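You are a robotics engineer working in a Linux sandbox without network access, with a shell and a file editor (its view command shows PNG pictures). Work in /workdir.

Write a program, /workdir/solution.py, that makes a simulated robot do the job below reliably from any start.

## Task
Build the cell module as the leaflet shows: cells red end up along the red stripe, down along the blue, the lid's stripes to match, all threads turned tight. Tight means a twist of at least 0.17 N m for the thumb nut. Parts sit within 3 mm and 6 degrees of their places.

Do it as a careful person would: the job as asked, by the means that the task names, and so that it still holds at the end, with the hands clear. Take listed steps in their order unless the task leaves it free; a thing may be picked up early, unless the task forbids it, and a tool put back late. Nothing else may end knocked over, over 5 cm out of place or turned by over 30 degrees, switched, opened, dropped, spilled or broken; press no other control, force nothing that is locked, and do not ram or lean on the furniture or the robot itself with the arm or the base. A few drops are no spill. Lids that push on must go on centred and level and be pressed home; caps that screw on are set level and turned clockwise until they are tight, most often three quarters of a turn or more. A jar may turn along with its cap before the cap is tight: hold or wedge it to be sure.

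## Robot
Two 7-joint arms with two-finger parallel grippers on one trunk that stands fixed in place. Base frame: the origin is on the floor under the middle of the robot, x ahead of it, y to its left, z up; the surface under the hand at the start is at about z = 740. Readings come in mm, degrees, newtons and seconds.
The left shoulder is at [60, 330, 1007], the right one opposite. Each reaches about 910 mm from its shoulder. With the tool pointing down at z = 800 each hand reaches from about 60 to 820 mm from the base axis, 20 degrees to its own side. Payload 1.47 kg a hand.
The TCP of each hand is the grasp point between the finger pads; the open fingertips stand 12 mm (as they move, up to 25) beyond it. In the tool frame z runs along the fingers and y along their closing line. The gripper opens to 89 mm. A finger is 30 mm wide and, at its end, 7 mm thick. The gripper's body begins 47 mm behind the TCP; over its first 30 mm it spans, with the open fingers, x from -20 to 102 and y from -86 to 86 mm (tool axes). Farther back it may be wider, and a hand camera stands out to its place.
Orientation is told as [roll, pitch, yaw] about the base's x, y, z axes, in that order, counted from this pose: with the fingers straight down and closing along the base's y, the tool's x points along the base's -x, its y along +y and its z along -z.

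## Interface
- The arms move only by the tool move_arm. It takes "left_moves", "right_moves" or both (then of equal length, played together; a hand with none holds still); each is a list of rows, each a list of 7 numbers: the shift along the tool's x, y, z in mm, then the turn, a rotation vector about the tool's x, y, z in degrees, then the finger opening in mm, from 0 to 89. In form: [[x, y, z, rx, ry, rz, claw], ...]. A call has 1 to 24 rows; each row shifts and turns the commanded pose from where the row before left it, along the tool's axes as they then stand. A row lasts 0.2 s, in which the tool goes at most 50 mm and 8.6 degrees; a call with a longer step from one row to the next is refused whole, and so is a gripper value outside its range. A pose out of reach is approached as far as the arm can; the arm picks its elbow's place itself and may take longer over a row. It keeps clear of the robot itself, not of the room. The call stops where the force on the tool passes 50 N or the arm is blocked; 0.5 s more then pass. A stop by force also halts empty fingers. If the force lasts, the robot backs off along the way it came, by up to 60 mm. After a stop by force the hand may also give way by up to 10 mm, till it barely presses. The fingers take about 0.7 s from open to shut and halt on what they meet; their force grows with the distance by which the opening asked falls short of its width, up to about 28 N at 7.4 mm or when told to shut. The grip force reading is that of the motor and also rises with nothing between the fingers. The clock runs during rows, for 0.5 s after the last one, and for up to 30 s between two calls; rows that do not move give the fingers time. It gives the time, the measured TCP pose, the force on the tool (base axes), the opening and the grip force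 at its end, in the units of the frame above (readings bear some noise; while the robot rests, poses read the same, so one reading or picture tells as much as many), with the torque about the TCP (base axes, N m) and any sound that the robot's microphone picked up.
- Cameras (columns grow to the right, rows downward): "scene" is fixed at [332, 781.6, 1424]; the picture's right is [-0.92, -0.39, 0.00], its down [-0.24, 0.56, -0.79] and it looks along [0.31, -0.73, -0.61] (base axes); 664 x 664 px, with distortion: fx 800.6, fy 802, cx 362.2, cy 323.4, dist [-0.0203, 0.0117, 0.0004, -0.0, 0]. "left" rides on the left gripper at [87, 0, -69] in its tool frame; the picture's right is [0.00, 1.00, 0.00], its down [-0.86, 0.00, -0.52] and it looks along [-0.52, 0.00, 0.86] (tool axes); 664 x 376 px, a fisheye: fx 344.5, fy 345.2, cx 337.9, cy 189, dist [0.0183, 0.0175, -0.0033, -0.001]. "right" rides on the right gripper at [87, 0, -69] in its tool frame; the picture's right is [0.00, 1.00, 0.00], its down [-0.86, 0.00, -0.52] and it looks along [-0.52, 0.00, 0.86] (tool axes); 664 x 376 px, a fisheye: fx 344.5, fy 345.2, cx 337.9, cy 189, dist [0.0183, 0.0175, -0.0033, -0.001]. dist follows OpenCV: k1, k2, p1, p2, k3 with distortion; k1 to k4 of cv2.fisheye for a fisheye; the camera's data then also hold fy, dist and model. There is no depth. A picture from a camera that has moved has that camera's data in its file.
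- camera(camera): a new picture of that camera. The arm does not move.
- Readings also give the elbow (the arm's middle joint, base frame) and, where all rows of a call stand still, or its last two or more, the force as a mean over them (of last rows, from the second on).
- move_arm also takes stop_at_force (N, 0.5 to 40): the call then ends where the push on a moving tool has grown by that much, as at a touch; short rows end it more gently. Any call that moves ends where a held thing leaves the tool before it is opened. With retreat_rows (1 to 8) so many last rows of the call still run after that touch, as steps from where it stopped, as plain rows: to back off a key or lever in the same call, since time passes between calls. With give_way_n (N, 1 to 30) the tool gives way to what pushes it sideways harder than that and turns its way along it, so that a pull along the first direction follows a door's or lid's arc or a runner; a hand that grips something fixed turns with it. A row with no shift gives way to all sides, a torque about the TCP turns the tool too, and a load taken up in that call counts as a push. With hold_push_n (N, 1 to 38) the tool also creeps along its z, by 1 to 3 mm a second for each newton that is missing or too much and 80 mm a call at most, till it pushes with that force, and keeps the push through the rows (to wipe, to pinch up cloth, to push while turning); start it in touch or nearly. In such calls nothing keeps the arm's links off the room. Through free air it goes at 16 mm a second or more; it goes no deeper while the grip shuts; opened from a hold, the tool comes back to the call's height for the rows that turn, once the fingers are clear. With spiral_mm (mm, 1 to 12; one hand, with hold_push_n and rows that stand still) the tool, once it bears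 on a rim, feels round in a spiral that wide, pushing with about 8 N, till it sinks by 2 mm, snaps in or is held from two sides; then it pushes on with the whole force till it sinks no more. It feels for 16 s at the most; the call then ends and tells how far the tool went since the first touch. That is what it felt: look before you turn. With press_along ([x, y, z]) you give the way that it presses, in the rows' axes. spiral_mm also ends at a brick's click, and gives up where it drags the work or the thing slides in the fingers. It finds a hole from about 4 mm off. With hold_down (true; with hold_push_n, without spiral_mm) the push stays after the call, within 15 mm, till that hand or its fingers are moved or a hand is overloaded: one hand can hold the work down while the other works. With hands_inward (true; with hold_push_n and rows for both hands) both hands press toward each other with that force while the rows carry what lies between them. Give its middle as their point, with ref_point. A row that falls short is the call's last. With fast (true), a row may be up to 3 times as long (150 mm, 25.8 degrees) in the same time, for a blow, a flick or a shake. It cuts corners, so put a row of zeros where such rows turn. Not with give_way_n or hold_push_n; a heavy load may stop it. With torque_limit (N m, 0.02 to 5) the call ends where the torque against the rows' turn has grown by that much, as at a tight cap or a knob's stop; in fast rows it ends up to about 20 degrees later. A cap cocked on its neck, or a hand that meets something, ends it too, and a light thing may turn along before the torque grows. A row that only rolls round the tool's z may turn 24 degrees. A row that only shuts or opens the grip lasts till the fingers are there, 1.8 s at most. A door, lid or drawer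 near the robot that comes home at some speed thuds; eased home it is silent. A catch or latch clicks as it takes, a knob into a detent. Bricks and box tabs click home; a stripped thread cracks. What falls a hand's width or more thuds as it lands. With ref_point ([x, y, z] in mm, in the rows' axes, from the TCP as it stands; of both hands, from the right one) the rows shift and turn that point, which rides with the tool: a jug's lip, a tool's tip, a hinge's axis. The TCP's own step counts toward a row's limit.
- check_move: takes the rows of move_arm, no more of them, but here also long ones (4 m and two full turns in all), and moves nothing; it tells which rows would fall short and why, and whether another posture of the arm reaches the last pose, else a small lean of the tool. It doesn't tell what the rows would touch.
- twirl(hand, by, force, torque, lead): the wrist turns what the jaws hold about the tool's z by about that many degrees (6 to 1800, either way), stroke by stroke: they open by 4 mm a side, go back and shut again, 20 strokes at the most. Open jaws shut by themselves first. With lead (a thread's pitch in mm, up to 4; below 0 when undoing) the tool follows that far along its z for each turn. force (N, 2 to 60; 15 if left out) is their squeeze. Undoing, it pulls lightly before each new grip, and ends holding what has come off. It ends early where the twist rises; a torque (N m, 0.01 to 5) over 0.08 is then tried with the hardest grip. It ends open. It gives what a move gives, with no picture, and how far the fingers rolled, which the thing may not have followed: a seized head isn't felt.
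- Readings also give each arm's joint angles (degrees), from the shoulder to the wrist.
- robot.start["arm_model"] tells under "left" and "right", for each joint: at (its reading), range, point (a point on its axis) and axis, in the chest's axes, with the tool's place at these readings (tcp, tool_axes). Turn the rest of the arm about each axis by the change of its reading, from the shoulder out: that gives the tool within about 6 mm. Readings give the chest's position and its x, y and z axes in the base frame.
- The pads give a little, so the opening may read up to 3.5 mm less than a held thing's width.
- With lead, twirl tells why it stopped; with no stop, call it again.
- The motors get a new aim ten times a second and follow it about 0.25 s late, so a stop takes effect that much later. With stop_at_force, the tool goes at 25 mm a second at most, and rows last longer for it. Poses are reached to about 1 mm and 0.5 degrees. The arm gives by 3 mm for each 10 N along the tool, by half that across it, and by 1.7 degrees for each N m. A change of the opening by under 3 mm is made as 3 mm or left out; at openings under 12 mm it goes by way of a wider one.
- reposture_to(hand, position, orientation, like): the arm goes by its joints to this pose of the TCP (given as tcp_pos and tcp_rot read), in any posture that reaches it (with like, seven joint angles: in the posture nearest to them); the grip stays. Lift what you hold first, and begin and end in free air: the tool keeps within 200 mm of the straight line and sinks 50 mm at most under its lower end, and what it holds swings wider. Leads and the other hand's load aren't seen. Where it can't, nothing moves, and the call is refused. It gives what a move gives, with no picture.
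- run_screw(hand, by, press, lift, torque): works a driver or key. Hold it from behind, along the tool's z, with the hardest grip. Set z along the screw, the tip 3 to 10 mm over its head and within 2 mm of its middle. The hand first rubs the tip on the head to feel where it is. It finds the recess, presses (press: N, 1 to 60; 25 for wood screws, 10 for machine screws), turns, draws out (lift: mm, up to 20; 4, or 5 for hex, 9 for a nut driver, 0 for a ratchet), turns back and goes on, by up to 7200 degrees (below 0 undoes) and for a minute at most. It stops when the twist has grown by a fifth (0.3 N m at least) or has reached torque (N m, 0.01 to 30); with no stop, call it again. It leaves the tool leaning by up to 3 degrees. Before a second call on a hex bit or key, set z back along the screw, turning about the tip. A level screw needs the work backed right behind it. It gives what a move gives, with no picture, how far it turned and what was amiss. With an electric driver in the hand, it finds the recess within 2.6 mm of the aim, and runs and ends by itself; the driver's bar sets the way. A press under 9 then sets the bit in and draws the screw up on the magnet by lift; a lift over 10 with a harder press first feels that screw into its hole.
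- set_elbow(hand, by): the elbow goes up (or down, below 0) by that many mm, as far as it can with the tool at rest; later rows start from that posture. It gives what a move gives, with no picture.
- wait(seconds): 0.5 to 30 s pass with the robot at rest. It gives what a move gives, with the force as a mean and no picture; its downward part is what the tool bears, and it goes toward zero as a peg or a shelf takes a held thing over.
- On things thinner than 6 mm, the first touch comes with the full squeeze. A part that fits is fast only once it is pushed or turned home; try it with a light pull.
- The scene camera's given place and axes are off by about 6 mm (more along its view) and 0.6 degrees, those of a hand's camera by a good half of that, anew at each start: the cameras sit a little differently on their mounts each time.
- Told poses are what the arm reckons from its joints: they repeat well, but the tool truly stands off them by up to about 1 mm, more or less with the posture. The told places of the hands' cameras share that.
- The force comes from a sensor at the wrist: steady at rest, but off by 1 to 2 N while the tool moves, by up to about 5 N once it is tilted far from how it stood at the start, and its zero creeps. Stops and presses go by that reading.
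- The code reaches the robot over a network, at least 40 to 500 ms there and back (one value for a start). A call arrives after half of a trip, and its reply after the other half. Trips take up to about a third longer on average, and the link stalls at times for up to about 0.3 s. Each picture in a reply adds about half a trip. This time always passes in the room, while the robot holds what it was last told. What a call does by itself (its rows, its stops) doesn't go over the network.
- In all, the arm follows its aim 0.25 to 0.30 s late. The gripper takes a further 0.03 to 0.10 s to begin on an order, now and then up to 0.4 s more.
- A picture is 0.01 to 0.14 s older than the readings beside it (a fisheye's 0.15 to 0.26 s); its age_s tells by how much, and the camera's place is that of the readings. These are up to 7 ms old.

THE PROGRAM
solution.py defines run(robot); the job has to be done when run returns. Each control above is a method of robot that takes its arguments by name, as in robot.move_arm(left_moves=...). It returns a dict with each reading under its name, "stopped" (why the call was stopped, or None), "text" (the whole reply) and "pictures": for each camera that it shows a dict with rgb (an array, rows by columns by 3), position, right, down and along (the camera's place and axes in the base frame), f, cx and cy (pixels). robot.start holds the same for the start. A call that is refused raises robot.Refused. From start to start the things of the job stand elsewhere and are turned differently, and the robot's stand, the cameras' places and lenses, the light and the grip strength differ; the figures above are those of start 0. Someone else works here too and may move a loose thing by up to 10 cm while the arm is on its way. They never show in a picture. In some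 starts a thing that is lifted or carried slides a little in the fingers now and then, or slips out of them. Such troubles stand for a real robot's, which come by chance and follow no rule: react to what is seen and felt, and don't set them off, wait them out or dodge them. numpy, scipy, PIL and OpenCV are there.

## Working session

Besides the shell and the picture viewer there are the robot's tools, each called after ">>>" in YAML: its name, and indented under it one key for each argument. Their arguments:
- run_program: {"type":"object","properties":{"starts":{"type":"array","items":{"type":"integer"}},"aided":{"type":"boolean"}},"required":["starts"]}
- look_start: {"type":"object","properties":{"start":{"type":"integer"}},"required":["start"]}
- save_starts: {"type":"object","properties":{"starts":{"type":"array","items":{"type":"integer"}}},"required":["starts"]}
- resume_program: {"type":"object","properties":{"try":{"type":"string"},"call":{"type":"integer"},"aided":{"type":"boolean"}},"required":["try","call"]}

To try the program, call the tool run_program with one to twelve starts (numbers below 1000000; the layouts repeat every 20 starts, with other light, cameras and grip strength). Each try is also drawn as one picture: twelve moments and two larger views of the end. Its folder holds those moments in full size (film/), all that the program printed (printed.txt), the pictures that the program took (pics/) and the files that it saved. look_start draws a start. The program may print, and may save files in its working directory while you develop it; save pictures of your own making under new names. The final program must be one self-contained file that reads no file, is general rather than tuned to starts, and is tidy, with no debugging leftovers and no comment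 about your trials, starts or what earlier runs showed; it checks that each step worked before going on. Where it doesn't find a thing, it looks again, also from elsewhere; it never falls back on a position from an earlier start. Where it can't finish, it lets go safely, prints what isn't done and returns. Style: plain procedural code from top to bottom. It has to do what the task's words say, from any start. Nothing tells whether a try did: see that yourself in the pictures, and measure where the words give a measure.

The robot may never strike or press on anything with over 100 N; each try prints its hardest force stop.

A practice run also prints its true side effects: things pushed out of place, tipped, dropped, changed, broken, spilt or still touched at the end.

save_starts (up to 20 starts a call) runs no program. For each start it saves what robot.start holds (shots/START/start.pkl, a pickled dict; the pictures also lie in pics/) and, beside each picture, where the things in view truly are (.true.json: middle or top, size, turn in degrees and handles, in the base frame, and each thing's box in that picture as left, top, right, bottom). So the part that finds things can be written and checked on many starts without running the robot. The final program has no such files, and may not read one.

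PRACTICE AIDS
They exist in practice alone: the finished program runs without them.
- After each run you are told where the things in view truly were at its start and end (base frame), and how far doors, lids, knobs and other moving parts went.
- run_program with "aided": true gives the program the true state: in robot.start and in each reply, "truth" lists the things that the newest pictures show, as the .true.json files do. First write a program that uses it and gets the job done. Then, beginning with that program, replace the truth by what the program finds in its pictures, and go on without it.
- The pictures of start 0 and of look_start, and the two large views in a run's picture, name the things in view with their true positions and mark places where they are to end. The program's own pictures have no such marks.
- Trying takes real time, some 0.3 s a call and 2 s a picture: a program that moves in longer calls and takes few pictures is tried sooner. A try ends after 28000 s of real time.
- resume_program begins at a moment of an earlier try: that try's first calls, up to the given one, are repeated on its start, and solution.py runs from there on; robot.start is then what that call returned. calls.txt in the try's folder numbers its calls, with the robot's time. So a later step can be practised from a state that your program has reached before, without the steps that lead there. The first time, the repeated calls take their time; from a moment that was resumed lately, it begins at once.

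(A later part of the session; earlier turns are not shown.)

```bash
cd /workdir && wc -l src/*.py && cat build.sh && cat src/p1.py
```

```text
   66 src/dev.py
   85 src/p1.py
  366 src/p2.py
  116 src/p3.py
  254 src/p4.py
  124 src/p5.py
  304 src/p6.py
 1315 total
#!/bin/bash
cd /workdir; cat src/p[1-6].py > solution.py; for f in "$@"; do cat src/$f.py >> solution.py; done; python3 -c "exec(open('/workdir/solution.py').read().replace(\"open('log.txt','w')\",'None'))" && wc -l solution.py
"""Builds the cell module: protection board, eight cells, lid, two thumb nuts.

Lengths are in mm and angles in degrees. A pose is a 4 x 4 matrix. Each part's own frame has
its origin in the middle of its underside and z up as it is built in; in the frames of the
module and of its lid the rows run along y and the red stripe lies at -x.
"""
import cv2
import numpy as np
from scipy.ndimage import map_coordinates
from scipy.spatial.transform import Rotation

TABLE = 740.0
HANDS = ("left", "right")
SIDE = {"left": 1.0, "right": -1.0}
UP = np.array([0.0, 0.0, 1.0])
DOWN = np.diag([-1.0, 1.0, -1.0])  # the axes of a tool that points down
CELLS = ("grey cell", "red cell")  # named by the end that is up
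PARTS = ("board", "grey cell", "red cell", "lid", "nut")

job = {}


# ---------------------------------------------------------------- geometry

def pose(at=(0, 0, 0), axes=np.eye(3)):
    T = np.eye(4)
    T[:3, :3], T[:3, 3] = axes, at
    return T


def turn(x=0.0, y=0.0, z=0.0):
    return Rotation.from_rotvec([x, y, z], degrees=True).as_matrix()


def nudge(x):
    return pose(x[:3], turn(*x[3:6]))


def inverse(T):
    return np.linalg.inv(T)


def carry(T, points):
    """Points of the frame T (or of each in a stack of frames) in the outer frame."""
    return np.asarray(points, float) @ T[..., :3, :3].swapaxes(-1, -2) + T[..., None, :3, 3]


def unit(v):
    return v / (np.linalg.norm(v, axis=-1, keepdims=True) + 1e-9)


def heading(v):
    return np.degrees(np.arctan2(v[..., 1], v[..., 0]))


def angle(a, b):
    return np.degrees(np.arccos(np.clip(np.sum(unit(a) * unit(b), -1), -1, 1)))


def raised(T, by):
    return pose([0, 0, by]) @ T


def spun(yaw):
    return pose(axes=turn(z=yaw))


def apart(A, B):
    return np.linalg.norm(A[:2, 3] - B[:2, 3])


def grid(*ranges):
    return np.stack(np.meshgrid(*ranges, indexing="ij"), -1).reshape(-1, len(ranges)).astype(float)


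def ring(radius, heights, n=8):
    a, z = grid(np.arange(n) * 2 * np.pi / n, np.atleast_1d(heights)).T
    return np.stack([radius * np.cos(a), radius * np.sin(a), z], 1)


def fingertip(opening):
    """How far the fingertips stand beyond the TCP."""
    return np.interp(opening, [24, 30, 50, 70, 89], [24.7, 24.5, 22.4, 18.5, 12.0])
```

```bash
cd /workdir && cat src/p2.py
```

```text
# ---------------------------------------------------------------- pictures

WOOD, GREEN, RED, BLUE, YELLOW, SLATE, WHITE, DARK = (1 << i for i in range(8))
NEUTRAL, ANY = SLATE | WHITE | DARK, 255


def project(view, points):
    q = (points - view["eye"][:3, 3]) @ view["eye"][:3, :3]
    r = np.hypot(q[..., 0], q[..., 1]) + 1e-9
    t = np.minimum(np.arctan2(r, q[..., 2]), 1.5)
    scale = t * np.polyval(view["lens"], t * t) / r
    return q[..., :2] * scale[..., None] * view["focal"] + view["centre"]


def cast(view, pixels, z):
    """Where the rays through these pixels meet the level z."""
    q = (pixels - view["centre"]) / view["focal"]
    t = r = np.linalg.norm(q, axis=1) + 1e-9
    for _ in range(6):
        t = r / np.polyval(view["lens"], t * t)
    rays = np.c_[q * (np.sin(t) / r)[:, None], np.cos(t)] @ view["eye"][:3, :3].T
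    rays = rays[rays[:, 2] < -0.3]
    return view["eye"][:3, 3] + rays * ((z - view["eye"][2, 3]) / rays[:, 2:])


def read(image, pixels):
    u, v = np.moveaxis(np.rint(pixels).astype(int), -1, 0)
    return image[np.clip(v, 0, len(image) - 1), np.clip(u, 0, image.shape[1] - 1)]


def colours_at(view, points):
    """Colour classes where these points show; 0 outside the picture and on the fingers."""
    return read(view["classes"], project(view, points))


def cover(image, view, points, value):
    cv2.fillConvexPoly(image, cv2.convexHull(np.rint(project(view, points)).astype(np.int32)), value)


def make_view(hand, picture, tool, opening):
    """Sorts a picture's pixels into colour classes, with the table's wood as the reference."""
    u, _, vt = np.linalg.svd(np.array([picture[k] for k in ("right", "down", "along")], float).T)
    told = pose(picture["position"], u @ vt)
    view = {"hand": hand, "tool": tool, "told": told, "eye": told @ job["mount"][hand],
            "lens": np.r_[picture["dist"][3::-1], 1.0],
            "focal": np.array([picture["f"], picture["fy"]]),
            "centre": np.array([picture["cx"], picture["cy"]])}
    rgb = cv2.GaussianBlur(picture["rgb"].astype(np.float32), (0, 0), 0.7) + 2
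    some = rgb[::4, ::4].reshape(-1, 3)
    tint = -np.diff(np.log(some))
    usual, scatter = job["wood"].get(hand, (0.35, 0.25))
    wood = np.median(some[(abs(tint - usual).max(1) < scatter) & (some[:, 1] > 45)], 0)
    job["wood"].setdefault(hand, (-np.diff(np.log(wood)), 0.12))
    view["rgb"] = rgb = rgb / wood
    rg, gb = np.moveaxis(-np.diff(np.log(rgb)), -1, 0)
    light = rgb[..., 1]
    classes = np.select(
        [light < 0.22, (rg < -0.4) & (gb - rg > 0.4),
         (gb - rg > 0.25) & (gb > 0.17) & (gb + rg > -0.08) & (light > 0.36),
         (rg - gb > 0.45) & (rg > 0.1), (gb < -0.6) & (gb - rg < -0.1), rg + gb > -0.3,
         (rg + gb < -0.78) & (light < 1.1), light > 0.7],
        [DARK, GREEN, YELLOW, RED, BLUE, WOOD, SLATE, WHITE], DARK).astype(np.uint8)
    tip, gap = fingertip(opening), opening / 2 - 0.3
    for box in (grid([-16, 16], [gap, gap + 8], [tip + 1, tip - 40]),
                grid([-16, 16], [gap + 2, gap + 14], [tip - 9, tip - 40]),
                grid([-9, 15], [gap + 3, gap + 26], [tip - 34, tip - 55])):
        for side in (-1, 1):
            cover(classes, view, carry(tool, box * [1, side, 1]), 0)
    classes[[0, -1]] = classes[:, [0, -1]] = 0
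    view["classes"] = classes
    return view


# ---------------------------------------------------------------- finding things by their colours

def mark(points, colours, normals=None):
    return points, colours, normals


def sheet(across, up):
    x, s = grid(across, up).T
    return np.stack([s / 2, x, s * np.sqrt(0.75)], 1)


WRAP = mark(ring(9.2, [38, 48, 58], 12), GREEN, ring(1, [0, 0, 0], 12))
# points on each thing and the colours that they have; a point with a normal counts if it faces the eye
MARKS = {
    "frame": [mark(grid([-43], [0, -40, -20, 20, 40], [8]), RED),
              mark(np.r_[grid([-56, 56], [-50, -25, 0, 25, 50], [3]),
                         grid([-50, -35, 35, 50], [-89, 89], [3])], NEUTRAL),
              mark(grid([-20, 20], [-66, -56, 56, 66], [7]), NEUTRAL)],
    "leaflet": [mark(sheet([0, -200, -130, -65, 65, 130, 200], [14]), NEUTRAL),
                mark(sheet(np.linspace(-200, 200, 9), [40, 120]), ANY - WOOD)],
    "board": [mark(grid([0], [0, -7, 7, -3.5, 3.5], [41.5]), NEUTRAL),
              mark(grid([0], [-36, -28, -20, 20, 28, 36], [33]), BLUE),
              mark(grid([-3, 3], [-32, -16, 16, 32], [24]), BLUE, grid([-1, 1], [0] * 4, [0]))],
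    "grey cell": [mark(np.r_[ring(3, 65, 4), ring(6, 65)], WHITE), WRAP],
    "red cell": [mark(ring(6, 65), RED), WRAP],
    "lid": [mark(grid([0, -5, 5], [0, -12, 12], [23]), YELLOW),
            mark(grid([-34, -24], [-42, -23, 0, 23, 42], [5]), RED),
            mark(grid([34, 24], [-42, -23, 0, 23, 42], [5]), BLUE),
            mark(grid([-35, -20, 20, 35], [-66, -52, 52, 66], [5]), NEUTRAL)],
    "nut": [mark(ring(8.5, 13, 12), YELLOW)],
}
# points beside each thing while it stands free
AROUND = {
    "frame": [mark(np.r_[grid([-67, 67], [-80, -40, 0, 40, 80], [0]),
                         grid([-50, -25, 25, 50], [-101, 101], [0])], ANY - NEUTRAL)],
    "leaflet": [mark(grid([-12], np.linspace(-200, 200, 9), [0]), WOOD),
                mark(grid([0, 15], [-235, 235], [0]), WOOD)],
    "board": [mark(grid([-7, 7], [-34, -20, 20, 34], [42]), ANY - BLUE, grid([1, -1], [0] * 4, [0.4])),
              mark(grid([0], [-45, 45], [38, 42]), ANY - BLUE)],
    "grey cell": [mark(ring(12, 65, 12), ANY - WHITE)],
    "red cell": [mark(ring(12, 65, 12), ANY - RED)],
    "lid": [],
    "nut": [mark(ring(16, 13, 12), ANY - YELLOW, ring(-1, 1.0, 12)),
            mark(ring(18, 0, 12), ANY - YELLOW, ring(1, 1.0, 12))],
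}


def facing(view, poses, points, normals, least):
    """Which of the points, given in the base frame for each pose, are turned toward the eye."""
    if normals is None:
        return np.ones(points.shape[:2], bool)
    outward = unit(np.asarray(normals, float)) @ poses[:, :3, :3].swapaxes(1, 2)
    return np.sum(outward * unit(view["eye"][:3, 3] - points), -1) > least


def match(views, marks, poses, benefit):
    """For each pose, from 0 to 1: how well the marks fall on the colours that they should have.
    A point that no picture shows counts as much as benefit."""
    score = np.ones(len(poses))
    for i, (points, colours, normals) in enumerate(marks):
        alive = np.flatnonzero(score > 0.3)
        world = carry(poses[alive], points)
        wanted = seen = hits = 0
        for view in views:
            faces = facing(view, poses[alive], world, normals, 0.3)
            found = colours_at(view, world) * faces
            wanted = np.maximum(wanted, faces.sum(1))
            seen, hits = seen + (found > 0).sum(1), hits + (found & colours > 0).sum(1)
        if i == 0:
            score[alive] *= hits / np.maximum(seen, 0.7 * len(points))
        else:
            hidden = np.maximum(wanted - seen, 0)
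            score[alive] *= (hits + benefit * hidden + 1) / (seen + hidden + 1)
    return score


def shows(views, marks, T):
    """How well the pictures show the marks at the pose T, give or take a little."""
    near = np.array([pose(shift) @ T for shift in grid([-1.5, 0, 1.5], [-1.5, 0, 1.5], [-3, 0, 3])])
    return match(views, marks, near, 0.85).max()


def scan(views, kind, rests, step, allowed, spacing):
    """Things of this kind, best first; rests are the ways in which one may lie."""
    marks = MARKS[kind] + AROUND[kind]
    anchor, colours = marks[0][0][:1], marks[0][1]
    pixels = [np.argwhere(view["classes"][::2, ::2] & colours)[:, ::-1] * 2.0 for view in views]
    poses, seeds = [], {}
    for rest in rests:
        offset = carry(rest, anchor)[0]
        z = round(offset[2])
        if z not in seeds:
            spots = np.concatenate([cast(view, p, z) for view, p in zip(views, pixels)])[:, :2]
            seeds[z] = np.unique(np.rint(spots[allowed(spots)] / step), axis=0) * step
        poses.append(np.tile(rest, (len(seeds[z]), 1, 1)))
        poses[-1][:, :2, 3] = seeds[z] - offset[:2]
    poses = np.concatenate(poses)
    score = match(views, marks, poses, 0.45 if kind in PARTS else 0.85)
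    found = []
    while len(score) and score.max() > 0.5:
        best = poses[score.argmax()].copy()
        near = np.linalg.norm(poses[:, :2, 3] - best[:2, 3], axis=1) < spacing
        peak = near & (score > 0.93 * score.max()) & (angle(poses[:, :3, 0], best[:3, 0]) < 20)
        best[:3, 3] = poses[peak, :3, 3].mean(0)
        best[:3, :3] = Rotation.from_matrix(poses[peak, :3, :3]).mean().as_matrix()
        found.append({"kind": kind, "pose": best, "score": score.max(), "askew": False})
        score[near] = 0
    return found


def upright(height, yaws=(0,)):
    return [pose([0, 0, TABLE + height], turn(z=yaw)) for yaw in yaws]


def within(T, spots, x0, x1, half):
    local = (spots - T[:2, 3]) @ T[:2, :2]
    return (local[..., 0] > x0) & (local[..., 0] < x1) & (abs(local[..., 1]) < half)


def on_bench(spots):
    """Which of these x, y lie in the work area and not under or behind the leaflet."""
    good = (spots[..., 0] > 220) & (spots[..., 0] < 1000) & (abs(spots[..., 1]) < 620)
    if job["leaflet"] is not None:
        good &= ~within(job["leaflet"], spots, -3, 600, 225)
    return good


# ---------------------------------------------------------------- keeping stock of the loose parts

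# kind: ways to stand, step of the search, least distance between two
SEARCH = {"lid": (upright(0, range(0, 360, 4)), 3, 60), "board": (upright(3, range(0, 180, 3)), 1.5, 50),
          "red cell": (upright(3), 1.5, 16), "grey cell": (upright(3), 1.5, 16), "nut": (upright(0), 1.5, 20)}


def known(*kinds):
    return [thing for thing in job["things"] if thing["kind"] in kinds]


def forget(things):
    job["things"] = [t for t in job["things"] if not any(t is thing for thing in things)]


def everything(hand, leave_out=None):
    """Kind and pose of each known thing."""
    frame = job["frame"][hand]
    return ([("frame", frame), *job["fixtures"]] + [(kind, frame @ seat) for kind, seat in job["built"]]
            + [(t["kind"], t["pose"]) for t in job["things"] if t is not leave_out])


def loose_place(kind, spots):
    """Which of these x, y a part that stands free may have: on the bench, off the frame and the lid."""
    frame = job["frame"][job["hand"]]
    good = on_bench(spots) & ~within(frame, spots, -58, 58, 92)
    good &= np.linalg.norm(spots - frame[:2, 3], axis=-1) < 600
    for lid in known("lid") if kind != "lid" else ():
        good &= ~within(lid["pose"], spots, -46, 46, 76)
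    return good


def sight(view, thing):
    """The line from the thing's top to the eye."""
    return view["eye"][:3, 3] - carry(thing["pose"], MARKS[thing["kind"]][0][0]).mean(0)


def in_plain_view(view, thing):
    top = carry(thing["pose"], MARKS[thing["kind"]][0][0])
    margin = top.mean(0) + ring(16, 0)
    return angle(sight(view, thing), UP) < 45 and colours_at(view, np.r_[top, margin]).all()


def take_stock(view):
    """Brings the list of standing parts up to date with a picture; a better view of one counts more."""
    for kind, (rests, step, spacing) in SEARCH.items():
        found = scan([view], kind, rests, step, lambda spots: loose_place(kind, spots), spacing)
        forget([old for old in known(kind) if not old["askew"] and in_plain_view(view, old)
                and all(apart(old["pose"], new["pose"]) > spacing for new in found)])
        for new in found:
            ray = sight(view, new)
            behind = (view["eye"][:3, 3] - ray * (view["eye"][2, 3] - TABLE) / ray[2])[:2]
            if new["score"] < 0.78 or angle(ray, UP) > 56 or (kind == "board" and not loose_place(kind, behind)):
                continue
            new["doubt"] = ray @ ray / ray[2] / new["score"] ** 4
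            twins = [old for old in known(kind) if apart(old["pose"], new["pose"]) < spacing + 15 * old["askew"]]
            if all(not old["askew"] and (new["doubt"] < 1.3 * old["doubt"] or in_plain_view(view, old)
                                         and apart(old["pose"], new["pose"]) > 8) for old in twins):
                forget(twins)
                job["things"].append(new)
    forget([t for t in job["things"] if not t["askew"] and not loose_place(t["kind"], t["pose"][:2, 3])])


def cell_blocks():
    """The poses that the wooden block may have, told by the cells that stand in its holes."""
    holes = grid([-60, -20, 20, 60], [-26, 26], [0])
    cells = np.array([cell["pose"][:3, 3] * [1, 1, 0] + TABLE * UP for cell in known(*CELLS)]).reshape(-1, 3)
    poses = np.array([pose(cell, turn(z=yaw)) @ pose(-hole)
                      for cell in cells for hole in holes for yaw in range(0, 180, 3)]).reshape(-1, 4, 4)
    misses = np.linalg.norm(carry(poses, holes)[:, :, None] - cells, axis=-1).min(1)
    score = np.exp(-(misses / 8) ** 2).sum(1)
    found = []
    for i in np.argsort(-score):
        if score[i] > max(score.max() - 0.3, 2.5) and all(apart(poses[i], T) > 15 for T in found):
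            found.append(poses[i])
    return found


# ---------------------------------------------------------------- finding what has fallen

def cell_skin(top, bottom):
    return [mark(ring(9.2, [1, 14, 26, 39, 51, 64], 12), GREEN, ring(1, [0] * 6, 12)),
            mark(ring(6, 65), top, [UP]), mark(ring(6, 0), bottom, [-UP])]


# marks that hold however a part lies; the first has its telling colour
SKIN = {
    "board": [mark(grid([-3, 3], np.linspace(-38, 38, 7), [1, 12, 23, 34]), BLUE, grid([-1, 1], [0] * 28, [0])),
              mark(grid([0], np.linspace(-9, 9, 6), [42]), WHITE, [UP]),
              mark(grid([0], np.linspace(-9, 9, 6), [0]), BLUE | DARK, [-UP])],
    "grey cell": cell_skin(ANY - RED - GREEN, RED | DARK),
    "red cell": cell_skin(RED | DARK, ANY - RED - GREEN),
    "lid": [mark(grid([-7, 0, 7], [-14, 0, 14], [7, 22]), YELLOW), *MARKS["lid"][1:],
            mark(grid([-41, 41], [-71, -60, 60, 71], [5]), NEUTRAL)],
    "nut": [mark(ring(11.7, [0.5, 12.5], 16), YELLOW)],
}
MIDDLE = {"board": 17.5, "grey cell": 32.5, "red cell": 32.5, "lid": 14, "nut": 6.5}
# colour: the kinds that show it, and the corners of the piece that does
PATCHES = {GREEN: [(CELLS, ring(11.5, [0, 65], 12))],
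           BLUE: [(("board",), grid([-5, 5], [-41, 41], [0, 42])), (("lid",), grid([18, 40], [-49, 49], [5])),
                  (("frame",), grid([37, 49], [-48, 48], [8]))],
           YELLOW: [(("nut",), ring(14, [0, 14])), (("lid",), grid([-10, 10], [-18, 18], [5, 24]))]}


def upside_down(kind):
    return pose([0, 0, 2 * MIDDLE[kind]], turn(y=180))


def corners(kind, T):
    return carry(T, np.concatenate([points for points, _, _ in SKIN[kind]]))


def evidence(view, colours):
    """1 where the picture shows these colours, a half where it is hidden or a known thing has them."""
    claimed = np.zeros_like(view["classes"])
    things = everything(view["hand"])
    for kinds, points in PATCHES.get(colours, ()):
        for T in (T for kind, T in things if kind in kinds):
            cover(claimed, view, carry(T, points), 1)
    for T in (T for kind, T in things if kind in CELLS and colours == GREEN and T[2, 2] > 0.95):
        cover(claimed, view, carry(T, ring(7, 65)), 0)
    return np.float32((view["classes"] & colours > 0) * (1 - 0.5 * claimed) + 0.5 * (view["classes"] == 0))


def strays(view, kind):
    """Spots where the picture shows this kind's colour and no known thing explains it."""
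    mask = cv2.morphologyEx(np.uint8(evidence(view, SKIN[kind][0][1]) > 0.9), cv2.MORPH_OPEN, np.ones((3, 3)))
    _, _, stats, centres = cv2.connectedComponentsWithStats(mask)
    return [spot for i in np.argsort(-stats[1:, 4]) + 1 for spot in cast(view, centres[[i]], TABLE + 15)
            if on_bench(spot[:2]) and stats[i, 4] * np.sum(((spot - view["eye"][:3, 3]) / view["focal"][0]) ** 2) > 100]


def locate(views, kind, spot):
    """The pose near the spot, however tilted, that best explains the pictures, and its score.
    Random poses are tried, and the best of them are shaken less and less."""
    dice, foot = np.random.default_rng(0), pose([0, 0, -MIDDLE[kind]])
    levels = [[cv2.GaussianBlur(evidence(view, colours), (0, 0), 1) for view in views]
              for _, colours, _ in SKIN[kind]]

    def score(poses):
        total = count = sunk = 0
        for i, (points, _, normals) in enumerate(SKIN[kind]):
            world = carry(poses, points)
            sunk = np.maximum(sunk, TABLE - 1 - world[..., 2].min(1))
            for view, level in zip(views, levels[i]):
                faces = facing(view, poses, world, normals, 0.3 if i else 0)
                total, count = total + (read(level, project(view, world)) * faces).sum(1), count + faces.sum(1)
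        return total / count - 0.03 * sunk

    def shaken(poses, shift, tilt):
        steps = np.tile(np.eye(4), (len(poses), 1, 1))
        steps[:, :3, 3] = dice.normal(0, shift, (len(poses), 3))
        steps[:, :3, :3] = Rotation.from_rotvec(dice.normal(0, tilt, (len(poses), 3)), degrees=True).as_matrix()
        return poses @ inverse(foot) @ steps @ foot

    points = grid(range(-90, 91, 5), range(-90, 91, 5), range(3, 112, 4)) + [*spot[:2], TABLE]
    seeds = points[np.argsort(-sum(read(level, project(view, points)) for view, level in zip(views, levels[0])))]
    poses = shaken(np.array([pose(seeds[i % 150], turn(z=dice.uniform(0, 360)) @ turn(y=tilt)) @ foot
                             for i, tilt in enumerate(dice.choice([0, 0, 90, 90, 90], 4000))]), 2, 15)
    for size in np.geomspace(6, 0.25, 14):
        best = poses[np.argsort(-score(poses))[:30]]
        poses = np.r_[best, best @ upside_down(kind), shaken(np.repeat(best, 25, 0), size, 2 * size)]
    scores = score(poses)
    return poses[scores.argmax()], scores.max()
```

```bash
cd /workdir && cat src/p3.py
```

```text
# ---------------------------------------------------------------- measuring things by their edges

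# cue: weights of red, green and blue, and a ceiling; it is higher inside an edge than outside
CUES = {"red": ([0.86, -1.36, 0.5], 9), "blue": ([-1, 0, 1], 9), "not wood": ([-1, 0, 1], 0.7),
        "yellow": ([0, 1, -1], 9), "light": ([0.5, 0, 0.5], 9), "dark": ([-0.5, -0.5, -0.5], 9)}
SOCKETS = {"grey cell": grid([27], [-34.5, -11.5, 11.5, 34.5], [7]),
           "red cell": grid([-27], [-34.5, -11.5, 11.5, 34.5], [7])}


def line(a, b, outward, cue, n=12):
    along = np.subtract(b, a)
    points = a + (np.arange(n)[:, None] + 0.5) / n * along
    return points, np.tile(unit(along), (n, 1)), np.tile(outward, (n, 1)), cue


def circle(centre, radius, cue, n=24):
    outward = ring(1, 0, n)
    return centre + radius * outward, np.cross([0, 0, 1], outward), outward, cue


def box(half_x, half_y, low, high, eye, cue, n=12, x=0):
    """The outline of a box: its lower edge where a side faces the eye, else its upper edge."""
    edges = []
    for outward in ring(1, 0, 4):
        middle = outward * [half_x, half_y, 0] + [x, 0, 0]
        middle[2] = low if outward @ (eye - middle) > 0 else high
        along = 0.92 * np.cross([0, 0, 1], outward) * [half_x, half_y, 0]
        edges.append(line(middle - along, middle + along, outward, cue, n))
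    return edges


def edges_of(shape, eye):
    if shape == "nest":
        return box(60, 94, 0, 3, eye, "not wood", 24)
    if shape == "frame":
        edges = [circle(s + [0, 0, 13], 9.85, "dark", 16) for row in SOCKETS.values() for s in row]
        for side, cue in ((-1, "red"), (1, "blue")):
            edges.append(line([46 * side, -44, 8], [46 * side, 44, 8], [side, 0, 0], cue, 24))
            edges += [line([41.5 * side, 46 * end, 8], [45 * side, 46 * end, 8], [0, end, 0], cue, 5)
                      for end in (-1, 1)]
        return edges
    if shape == "board":
        return box(3, 39, 0, 35, eye, "blue") + box(3, 11, 36, 42, eye, "light", 8)
    if shape == "lid":
        return (box(42, 72, 0, 5, eye, "not wood") + box(8, 15.5, 5, 23, eye, "yellow", 8)
                + box(8, 46, 5, 5, eye, "red", x=-29) + box(8, 46, 5, 5, eye, "blue", x=29))
    if shape == "nut":
        return [circle([0, 0, 13], 12.1, "yellow", 32), circle([0, 0, 13], 3.4, "dark")]
    if shape == "red cell":
        return [circle([0, 0, 65], 8.4, "red"), circle([0, 0, 65], 3.45, "light")]
    return [circle([0, 0, 65], 7.85, "light", 40)]


def find_edges(view, T, shape, window):
    """Looks across each edge of the shape for the strongest step of its cue."""
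    found = [(np.zeros((0, 3)), np.zeros((0, 2)), np.zeros((0, 2)))]
    steps = np.arange(-window - 1, window + 1.1, 0.5)
    for points, along, outward, cue in edges_of(shape, carry(inverse(T), view["eye"][None, :3, 3])[0]):
        pixels, ahead, aside = (project(view, carry(T, points + 0.2 * d)) for d in (0, along, outward))
        across = unit((ahead - pixels)[:, ::-1] * [1, -1])
        across *= np.sign(np.sum(across * (aside - pixels), 1))[:, None]
        probe = pixels[:, None] + steps[:, None] * across[:, None]
        if cue not in view:
            view[cue] = np.minimum(view["rgb"] @ np.float32(CUES[cue][0]), CUES[cue][1])
        level = map_coordinates(view[cue], [probe[..., 1], probe[..., 0]], order=1, mode="nearest")
        drop = level[:, :-2] - level[:, 2:]
        k = drop[:, 1:-1].argmax(1) + 1
        before, peak, after = (drop[np.arange(len(k)), k + d] for d in (-1, 0, 1))
        offset = steps[k + 1] + 0.25 * (before - after) / np.minimum(before - 2 * peak + after, -1e-6)
        good = (peak > 0.015) & (peak >= before) & (peak >= after) & (read(view["classes"], pixels) > 0)
        found.append((points[good], (pixels + offset[:, None] * across)[good], across[good]))
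    return [np.concatenate(column) for column in zip(*found)]


def fit_edges(model, spread, windows, x=None):
    """Fits x, expected within spread of zero, so that model(x), a list of (view, pose, shape),
    lies on the edges in the pictures. Gives x and, for each entry, how many edge points agree."""
    x = np.zeros(len(spread)) if x is None else x
    firmness = 1 / np.square(spread)
    for window in windows:
        found = [find_edges(*item, window) for item in model(x)]

        def misfit(x):
            return np.concatenate([np.sum((project(view, carry(T, points)) - pixels) * across, 1)
                                   for (view, T, _), (points, pixels, across) in zip(model(x), found)])

        for _ in range(3):
            r = misfit(x)
            J = np.stack([(misfit(x + 1e-3 * d) - r) / 1e-3 for d in np.eye(len(x))], 1)
            weight = 1 / (1 + (4 * r / window) ** 2)
            x = x - np.linalg.solve(J.T @ (J * weight[:, None]) + np.diag(firmness),
                                    J.T @ (weight * r) + firmness * x)
    ends = np.cumsum([len(points) for points, _, _ in found])
    return x, [int(part.sum()) for part in np.split(abs(misfit(x)) < 1, ends[:-1])]


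def measure(views, T, shape, spread, windows=(6, 4, 2, 2)):
    """The pose T made to fit the pictures; spread tells how far it may be off, in its own axes."""
    x, agreeing = fit_edges(lambda x: [(v, T @ nudge(x), shape) for v in views], spread, windows)
    return T @ nudge(x), agreeing


def fit_mount(views, frame):
    """The camera's true seat on its mount and the frame's pose, from views on all sides of it."""
    def model(x, shapes):
        seen = [dict(view, eye=view["told"] @ nudge(x[:6])) for view in views]
        poses = {"nest": frame @ pose(x[6:9], turn(z=x[9]))}
        poses["frame"] = poses["nest"] @ pose([x[10], x[11], 0], turn(z=x[12]))
        return [(view, poses[shape], shape) for view in seen for shape in shapes]

    spread = [5, 5, 5, 0.6, 0.6, 0.6, 10, 10, 3, 4, 0.7, 0.7, 0.5]
    x, _ = fit_edges(lambda x: model(x, ["nest"]), spread, (22, 12, 6, 3))
    x, agreeing = fit_edges(lambda x: model(x, ["nest", "frame"]), spread, (4, 3, 2, 2), x)
    return nudge(x[:6]), model(x, ["frame"])[0][1], sum(agreeing)
```

```bash
cd /workdir && cat src/p4.py
```

```text
# ---------------------------------------------------------------- reach and room

SAFE = TABLE + 108  # what travels above this level clears the studs and every part
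TOUCH = 200  # the cost of a pose in which the hand touches something
# upright blocks in a thing's frame: x, y, half x, half y, rounding, top
BLOCKS = {"board": [(0, 0, 3, 39, 0, 42)],
          "grey cell": [(0, 0, 0, 0, 9.2, 65)],
          "red cell": [(0, 0, 0, 0, 9.2, 65)],
          "lid": [(0, 0, 42, 72, 0, 5), (0, 0, 8, 16, 0, 23)],
          "nut": [(0, 0, 0, 0, 12, 13)],
          "board rest": [(0, 0, 25, 30, 0, 5), (0, 0, 11, 30, 0, 17)],
          "cell block": [(0, 0, 82, 46, 0, 22)],
          "frame": [(0, 0, 60, 94, 0, 3), (0, 0, 47, 72, 0, 8)]
          + [(x, y, 13, 13, 0, 12) for x in (-42, 42) for y in (-67, 67)]
          + [(x, 0, 11.5, 47, 0, 20) for x in (-27.5, 27.5)] + [(0, y, 7, 6, 0, 34) for y in (-38, 38)]
          + [(0, y, 0, 0, r, top) for y in (-61, 61) for r, top in ((6.5, 72), (3, 93))],
          "leaflet": [(100 + x / 2, 0, 100 - x / 2, 210, 8, 1.73 * (x + 20)) for x in range(0, 140, 19)]}


def shoulder(hand):
    return np.array([60, 330 * SIDE[hand], 1007])


def wrist_of(hand, T):
    """For tool poses, with the elbow up: the wrist as seen from the shoulder, the forearm's
    direction, and the direction in which the flange is offset from the wrist."""
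    z = T[..., :3, 2]
    wrist = flange = T[..., :3, 3] - 246.8 * z - shoulder(hand)
    for _ in range(4):
        span = np.linalg.norm(wrist, axis=-1, keepdims=True)
        bend = np.arccos(np.clip((351.2 ** 2 + span ** 2 - 297.7 ** 2) / (702.4 * span), -1, 1))
        slope = np.arcsin(wrist[..., 2:] / span) - bend - np.radians(12.75)
        forearm = unit(wrist * [1, 1, 0]) * np.cos(slope) + np.sin(slope) * UP
        offset = unit(forearm - z * np.sum(forearm * z, -1, keepdims=True))
        wrist = flange - 76 * offset
    return wrist, forearm, offset


def spare_reach(hand, T):
    """How much farther the arm could stretch at these tool poses; below zero also where the
    wrist would be straight or near the stop of its last joint."""
    wrist, forearm, offset = wrist_of(hand, T)
    free = ((angle(forearm, T[..., :3, 2]) > 18) & (angle(offset, wrist * [1, 1, 0]) < 75)
            & (angle(T[..., :3, 0], -offset) > 17) & (angle(T[..., :3, 2], -UP) < 68))
    return np.where(free, 648.8 - np.linalg.norm(wrist, axis=-1), -1)


def tool_yaw(hand, T):
    """The tool's turn about the vertical, counted on from the stop of the last joint."""
    wrist, _, offset = wrist_of(hand, T)
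    x, y, z = np.moveaxis(T[..., :3, :3], -1, 0)
    roll = np.degrees(np.arctan2(np.sum(offset * y, -1), -np.sum(offset * x, -1)))
    rough = heading(wrist) + (-roll) % 360
    level_x = x + (z - UP) * x[..., 2:] / (1 - z[..., 2:])
    return rough + (heading(-level_x) - rough + 180) % 360 - 180


def gripper_points(shut, opened):
    """Points on the hand, for fingers anywhere between two openings, and a margin for each."""
    tip, inner, outer = fingertip(opened), shut / 2, opened / 2
    across = np.linspace(-15, 15, 9)
    finger = np.r_[grid(across, np.linspace(inner, outer + 7, 4), [tip]),
                   grid(across, [outer + 10], [tip - 5]), grid(across, [outer + 12.5], [tip - 10]),
                   grid([-15, 15], [inner, outer + 2, outer + 7], tip - np.arange(4, 40, 5)),
                   grid([-15, 15], [outer + 12.5], tip - np.arange(14, 40, 5))]
    link = np.linspace([0, outer + 10, tip - 44], [0, 52 + opened / 3, -40 - opened / 3], 6)
    bulk = np.r_[link, link * [1, -1, 1], grid(range(-20, 21, 10), range(-45, 46, 10), [-50]),
                 grid([-55, -43], range(-30, 31, 12), [-80]),
                 grid(range(70, 104, 11), range(-18, 19, 12), [-65]), ring(48, range(-100, -260, -25), 10)]
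    points = np.r_[finger, finger * [1, -1, 1], bulk]
    return points, np.where(np.arange(len(points)) < 2 * len(finger), 0.0, 10.0)


def blocks_of(kind, T):
    """A thing as upright blocks: pose, half x, half y, rounding, level of the top."""
    if T[2, 2] > 0.99:
        return [(T @ pose([x, y, 0]), *size, T[2, 3] + top) for x, y, *size, top in BLOCKS[kind]]
    axes = turn(z=heading(T[:3, 1 if kind in ("board", "lid") else 2]))
    points = corners(kind, T) @ axes
    low, high = points.min(0), points.max(0)
    return [(pose(axes @ (low + high) / 2, axes), *(high - low)[:2] / 2, 0, high[2])]


def obstacles(leave_out=None):
    """The bench and all known things on it."""
    return [(np.eye(4), 2000, 2000, 0, TABLE - 3)] + [
        block for thing in everything(job["hand"], leave_out) for block in blocks_of(*thing)]


def gaps(points, block):
    """How far each point is from the block; below zero inside it."""
    T, half_x, half_y, rounding, top = block
    outside = abs((points[..., :2] - T[:2, 3]) @ T[:2, :2]) - [half_x, half_y]
    beside = np.linalg.norm(np.maximum(outside, 0), axis=-1) + np.minimum(outside.max(-1), 0) - rounding
    above = points[..., 2] - top
    return np.hypot(np.maximum(beside, 0), np.maximum(above, 0)) + np.minimum(np.maximum(beside, above), 0)


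def crowding(tools, shut, opened, blocks):
    """A cost for each tool pose that grows as the hand nears things."""
    points, margin = gripper_points(shut, opened)
    points = carry(tools, points)
    cost = np.zeros(len(tools))
    for block in blocks:
        near = np.flatnonzero(gaps(tools[:, :3, 3] * [1, 1, 0], block) < 130 + 200 * (1 + tools[:, 2, 2]))
        low = points[near, :, 2].min(0, initial=np.inf) < block[-1] + 25
        gap = np.min(gaps(points[near][:, low], block) - margin[low], -1, initial=99)
        cost[near] += np.where(gap > 0.5, 25 * np.exp(-abs(gap) / 2.5) + 3 * np.exp(-abs(gap) / 12),
                               TOUCH - 30 * gap)
    return cost


def tool_costs(tools, rise, shut, opened, leave_out=None):
    """For each hand, the cost of going straight down to each tool pose from rise above it.
    Poses like those that have failed cost more."""
    spare = {h: np.minimum(spare_reach(h, tools), spare_reach(h, raised(tools, rise))) for h in HANDS}
    useful = np.maximum(*spare.values()) > 7
    room = np.full(useful.shape, np.inf)
    room[useful] = crowding(tools[useful], shut, opened, obstacles(leave_out))
    for failed in job["failed"]:
        unlike = np.linalg.norm((tools - failed)[..., :3, :] * [30, 30, 30, 1], axis=(-2, -1))
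        room += 25 * np.exp(-unlike / 15)
    return {h: np.where(spare[h] > 7, room + 12 * np.exp(-abs(spare[h]) / 12), np.inf) for h in HANDS}


# ---------------------------------------------------------------- choosing grips

# width in the fingers, opening to take and to let go, height of the fingertips over the underside
HOLD = {"board": (6, 26, 16, 25), "grey cell": (18.4, 31, 24, 46), "red cell": (18.4, 31, 24, 46),
        "lid": (16, 34, 26, 7), "nut": (24, 40, 32, 3)}
# a part on its side: half its thickness, its turns about its own z, and the ways to hold it there,
# each with the fingers' yaw, width, opening and shifts from the middle
SIDE_HOLD = {"board": (3, (0, 180), [(0, 78, 89, (0, -8, 8)), (90, 38, 58, (0, -26, 26))]),
             "nut": (12, range(0, 360, 15), [(0, 24, 36, (0,))]), "lid": (0, (), []),
             **dict.fromkeys(CELLS, (9.2, range(0, 360, 15), [(0, 18.4, 30, (0, -12, 12, -24, 24))]))}


def finger_grip(lean, shift, level, width):
    """The tool over the origin, closing along y and leaning about that line, its lowest corner at level."""
    axes, low_side = DOWN @ turn(y=lean), 1 if lean >= 0 else -1
    corner = [low_side * (15 - abs(lean) / 4) + shift, 0, level]
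    return pose(corner + axes @ [15 * low_side, 0, -fingertip(width)], axes)


def grips(kind):
    """Tool poses in the frame of a standing part, by lean and shift (first axis) and by yaw, with
    their costs. Leaning lets the hand reach farther with the part upright."""
    yaws = np.array([spun(yaw) for yaw in ((90, 270) if kind in ("board", "lid") else range(0, 360, 15))])
    options = grid(range(-15, 36, 5), (0, -3, 3)) if kind in CELLS else grid(range(-20, 26, 5), (0,))
    lean, shift = options.T
    poses = np.array([yaws @ finger_grip(*option, HOLD[kind][3], HOLD[kind][0]) for option in options])
    return poses, 0.35 * abs(lean) + 0.012 * lean ** 2 + 0.7 * abs(shift) + 2 * (lean < 0)


def lowest(kind, T):
    return T[2, 3] if T[2, 2] > 0.9999 else corners(kind, T)[:, 2].min()


def grip_costs(kind, T, opened, leave_out=None):
    return tool_costs(T @ grips(kind)[0], SAFE - T[2, 3], HOLD[kind][0], opened, leave_out)


def plan_building(thing, take, seat, put):
    """The best hand and grip for a thing, given the grips' costs where it stands and at its seat."""
    kind = thing["kind"]
    poses, costs = grips(kind)
    best = {"cost": np.inf}
    for hand in HANDS:
        start, end = (tool_yaw(hand, T @ poses) for T in (thing["pose"], job["frame"][hand] @ seat))
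        total = costs[:, None, None] + take[hand][:, :, None] + put[hand][:, None, :]
        total += 0.015 * abs(start[:, :, None] - end[:, None, :]) + 1.5 * (hand != job["hand"])
        total += 20 * (1 - thing["score"])
        if kind == "lid":
            total[:, [0, 1], [1, 0]] = np.inf
        option, first, last = np.unravel_index(total.argmin(), total.shape)
        if total.min() < best["cost"]:
            best = {"cost": total.min(), "thing": thing, "hand": hand, "grip": poses[option, first],
                    "hold": HOLD[kind][:3], "spin": poses[option, last] @ inverse(poses[option, first])}
    return best


def free_spots(kind):
    """A few places on bare wood with room all round, each with a cost; between the hands is best."""
    frame = job["frame"][job["hand"]]
    spots = grid(range(300, 700, 20), range(-320, 321, 20), [frame[2, 3]])
    room = np.min([gaps(spots - 9 * UP, block) for block in obstacles()[1:]], 0)
    around = spots[:, None] + np.r_[ring(30, 0), ring(70, 0), ring(110, 0)]
    bare = np.any([read((view["classes"] == WOOD) & (view["rgb"][..., 1] > 0.5), project(view, around))
                   for view in job["overview"]], 0)
    bare |= np.any([gaps(around - 9 * UP, block) < 25 for block in obstacles()[1:]], 0)
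    cost = (0.03 * np.hypot(spots[:, 0] - 480, spots[:, 1]) + 200 * (1 - bare.mean(1))
            + 0.1 * np.maximum(130 - room, 0) + 10 * np.maximum((100 if kind == "lid" else 58) - room, 0))
    found = []
    for i in np.argsort(cost):
        if len(found) < 5 and all(np.linalg.norm(spots[i] - spot) > 70 for spot, _ in found):
            found.append((spots[i], cost[i]))
    return found


def plan_setting_down(hand, kind, grip, hold, lying, spots):
    """The cost and the pose of the best free place for a part in this grip. The part is stood up
    if the grip allows it; else it is laid so that it can be stood up with the next grip."""
    standing = angle(grip[:3, 2], -UP) < 50
    if not standing and lying is None:
        return np.inf, None
    places = np.array([pose(spot) @ spun(yaw) for spot, _ in spots for yaw in range(0, 360, 15)])
    costs = np.repeat([cost for _, cost in spots], 24)
    if not standing:
        _, width, opened, _ = SIDE_HOLD[kind][2][0]
        again = tool_costs(places @ spun(180) @ finger_grip(55, 0, 1.5, width), SAFE - TABLE, width, opened)
        places, costs = places @ lying, costs + 40 + np.minimum(*again.values())
    costs = costs + tool_costs(places @ grip, SAFE - TABLE, hold[0], hold[2])[hand]
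    return costs.min(), places[costs.argmin()]


def grip_sets(thing):
    """All grips on a thing, in sets: tool poses in its frame, their costs, the widths, and for grips
    from the side the part's pose when it is laid down."""
    kind = thing["kind"]
    poses, costs = grips(kind)
    sets = [(poses.reshape(-1, 4, 4), np.repeat(costs, poses.shape[1]), HOLD[kind][:3], None)]
    half, rolls, holds = SIDE_HOLD[kind]
    for roll in rolls if thing["askew"] else ():
        side = spun(roll) @ pose([-half, 0, MIDDLE[kind]], turn(y=90))
        for yaw, width, opened, shifts in holds:
            options = grid((yaw, yaw + 180), (-45, -30, -15, 0, 15, 30, 45, 55, 65), shifts)
            poses = np.array([side @ spun(y) @ finger_grip(lean, shift, min(half / 4, 1.5), width)
                              for y, lean, shift in options])
            costs = 0.1 * abs(options[:, 1]) + 0.3 * abs(options[:, 2]) + 0.05 * yaw
            sets.append((poses, costs, (width, opened, opened), inverse(side)))
    return sets


def plan_setting_aside(thing):
    """The best hand and grip to take a thing from where it is to a free place."""
    kind, T = thing["kind"], thing["pose"]
    options = []
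    for poses, costs, hold, lying in grip_sets(thing):
        tools = T @ poses
        slant = np.degrees(np.arcsin(np.clip(abs(tools[:, 2, 1]), 0, 1)))
        fit = np.flatnonzero(slant < 40)
        takes = tool_costs(tools[fit], SAFE - lowest(kind, T), *hold[:2], thing)
        for hand in HANDS:
            total = takes[hand] + (costs + 0.4 * slant)[fit] + 5 * (hand != job["hand"])
            options += [{"cost": cost, "thing": thing, "hand": hand, "grip": grip, "hold": hold, "lying": lying}
                        for cost, grip in zip(total, poses[fit]) if cost < 3 * TOUCH]
    options.sort(key=lambda step: step["cost"] + 40 * (angle(step["grip"][:3, 2], -UP) > 50))
    spots = free_spots(kind)
    for step in options[:20]:
        cost, step["place"] = plan_setting_down(step["hand"], kind, step["grip"], step["hold"], step["lying"], spots)
        step["cost"] += cost
    return min(options[:20], key=lambda step: step["cost"], default={"cost": np.inf})
```

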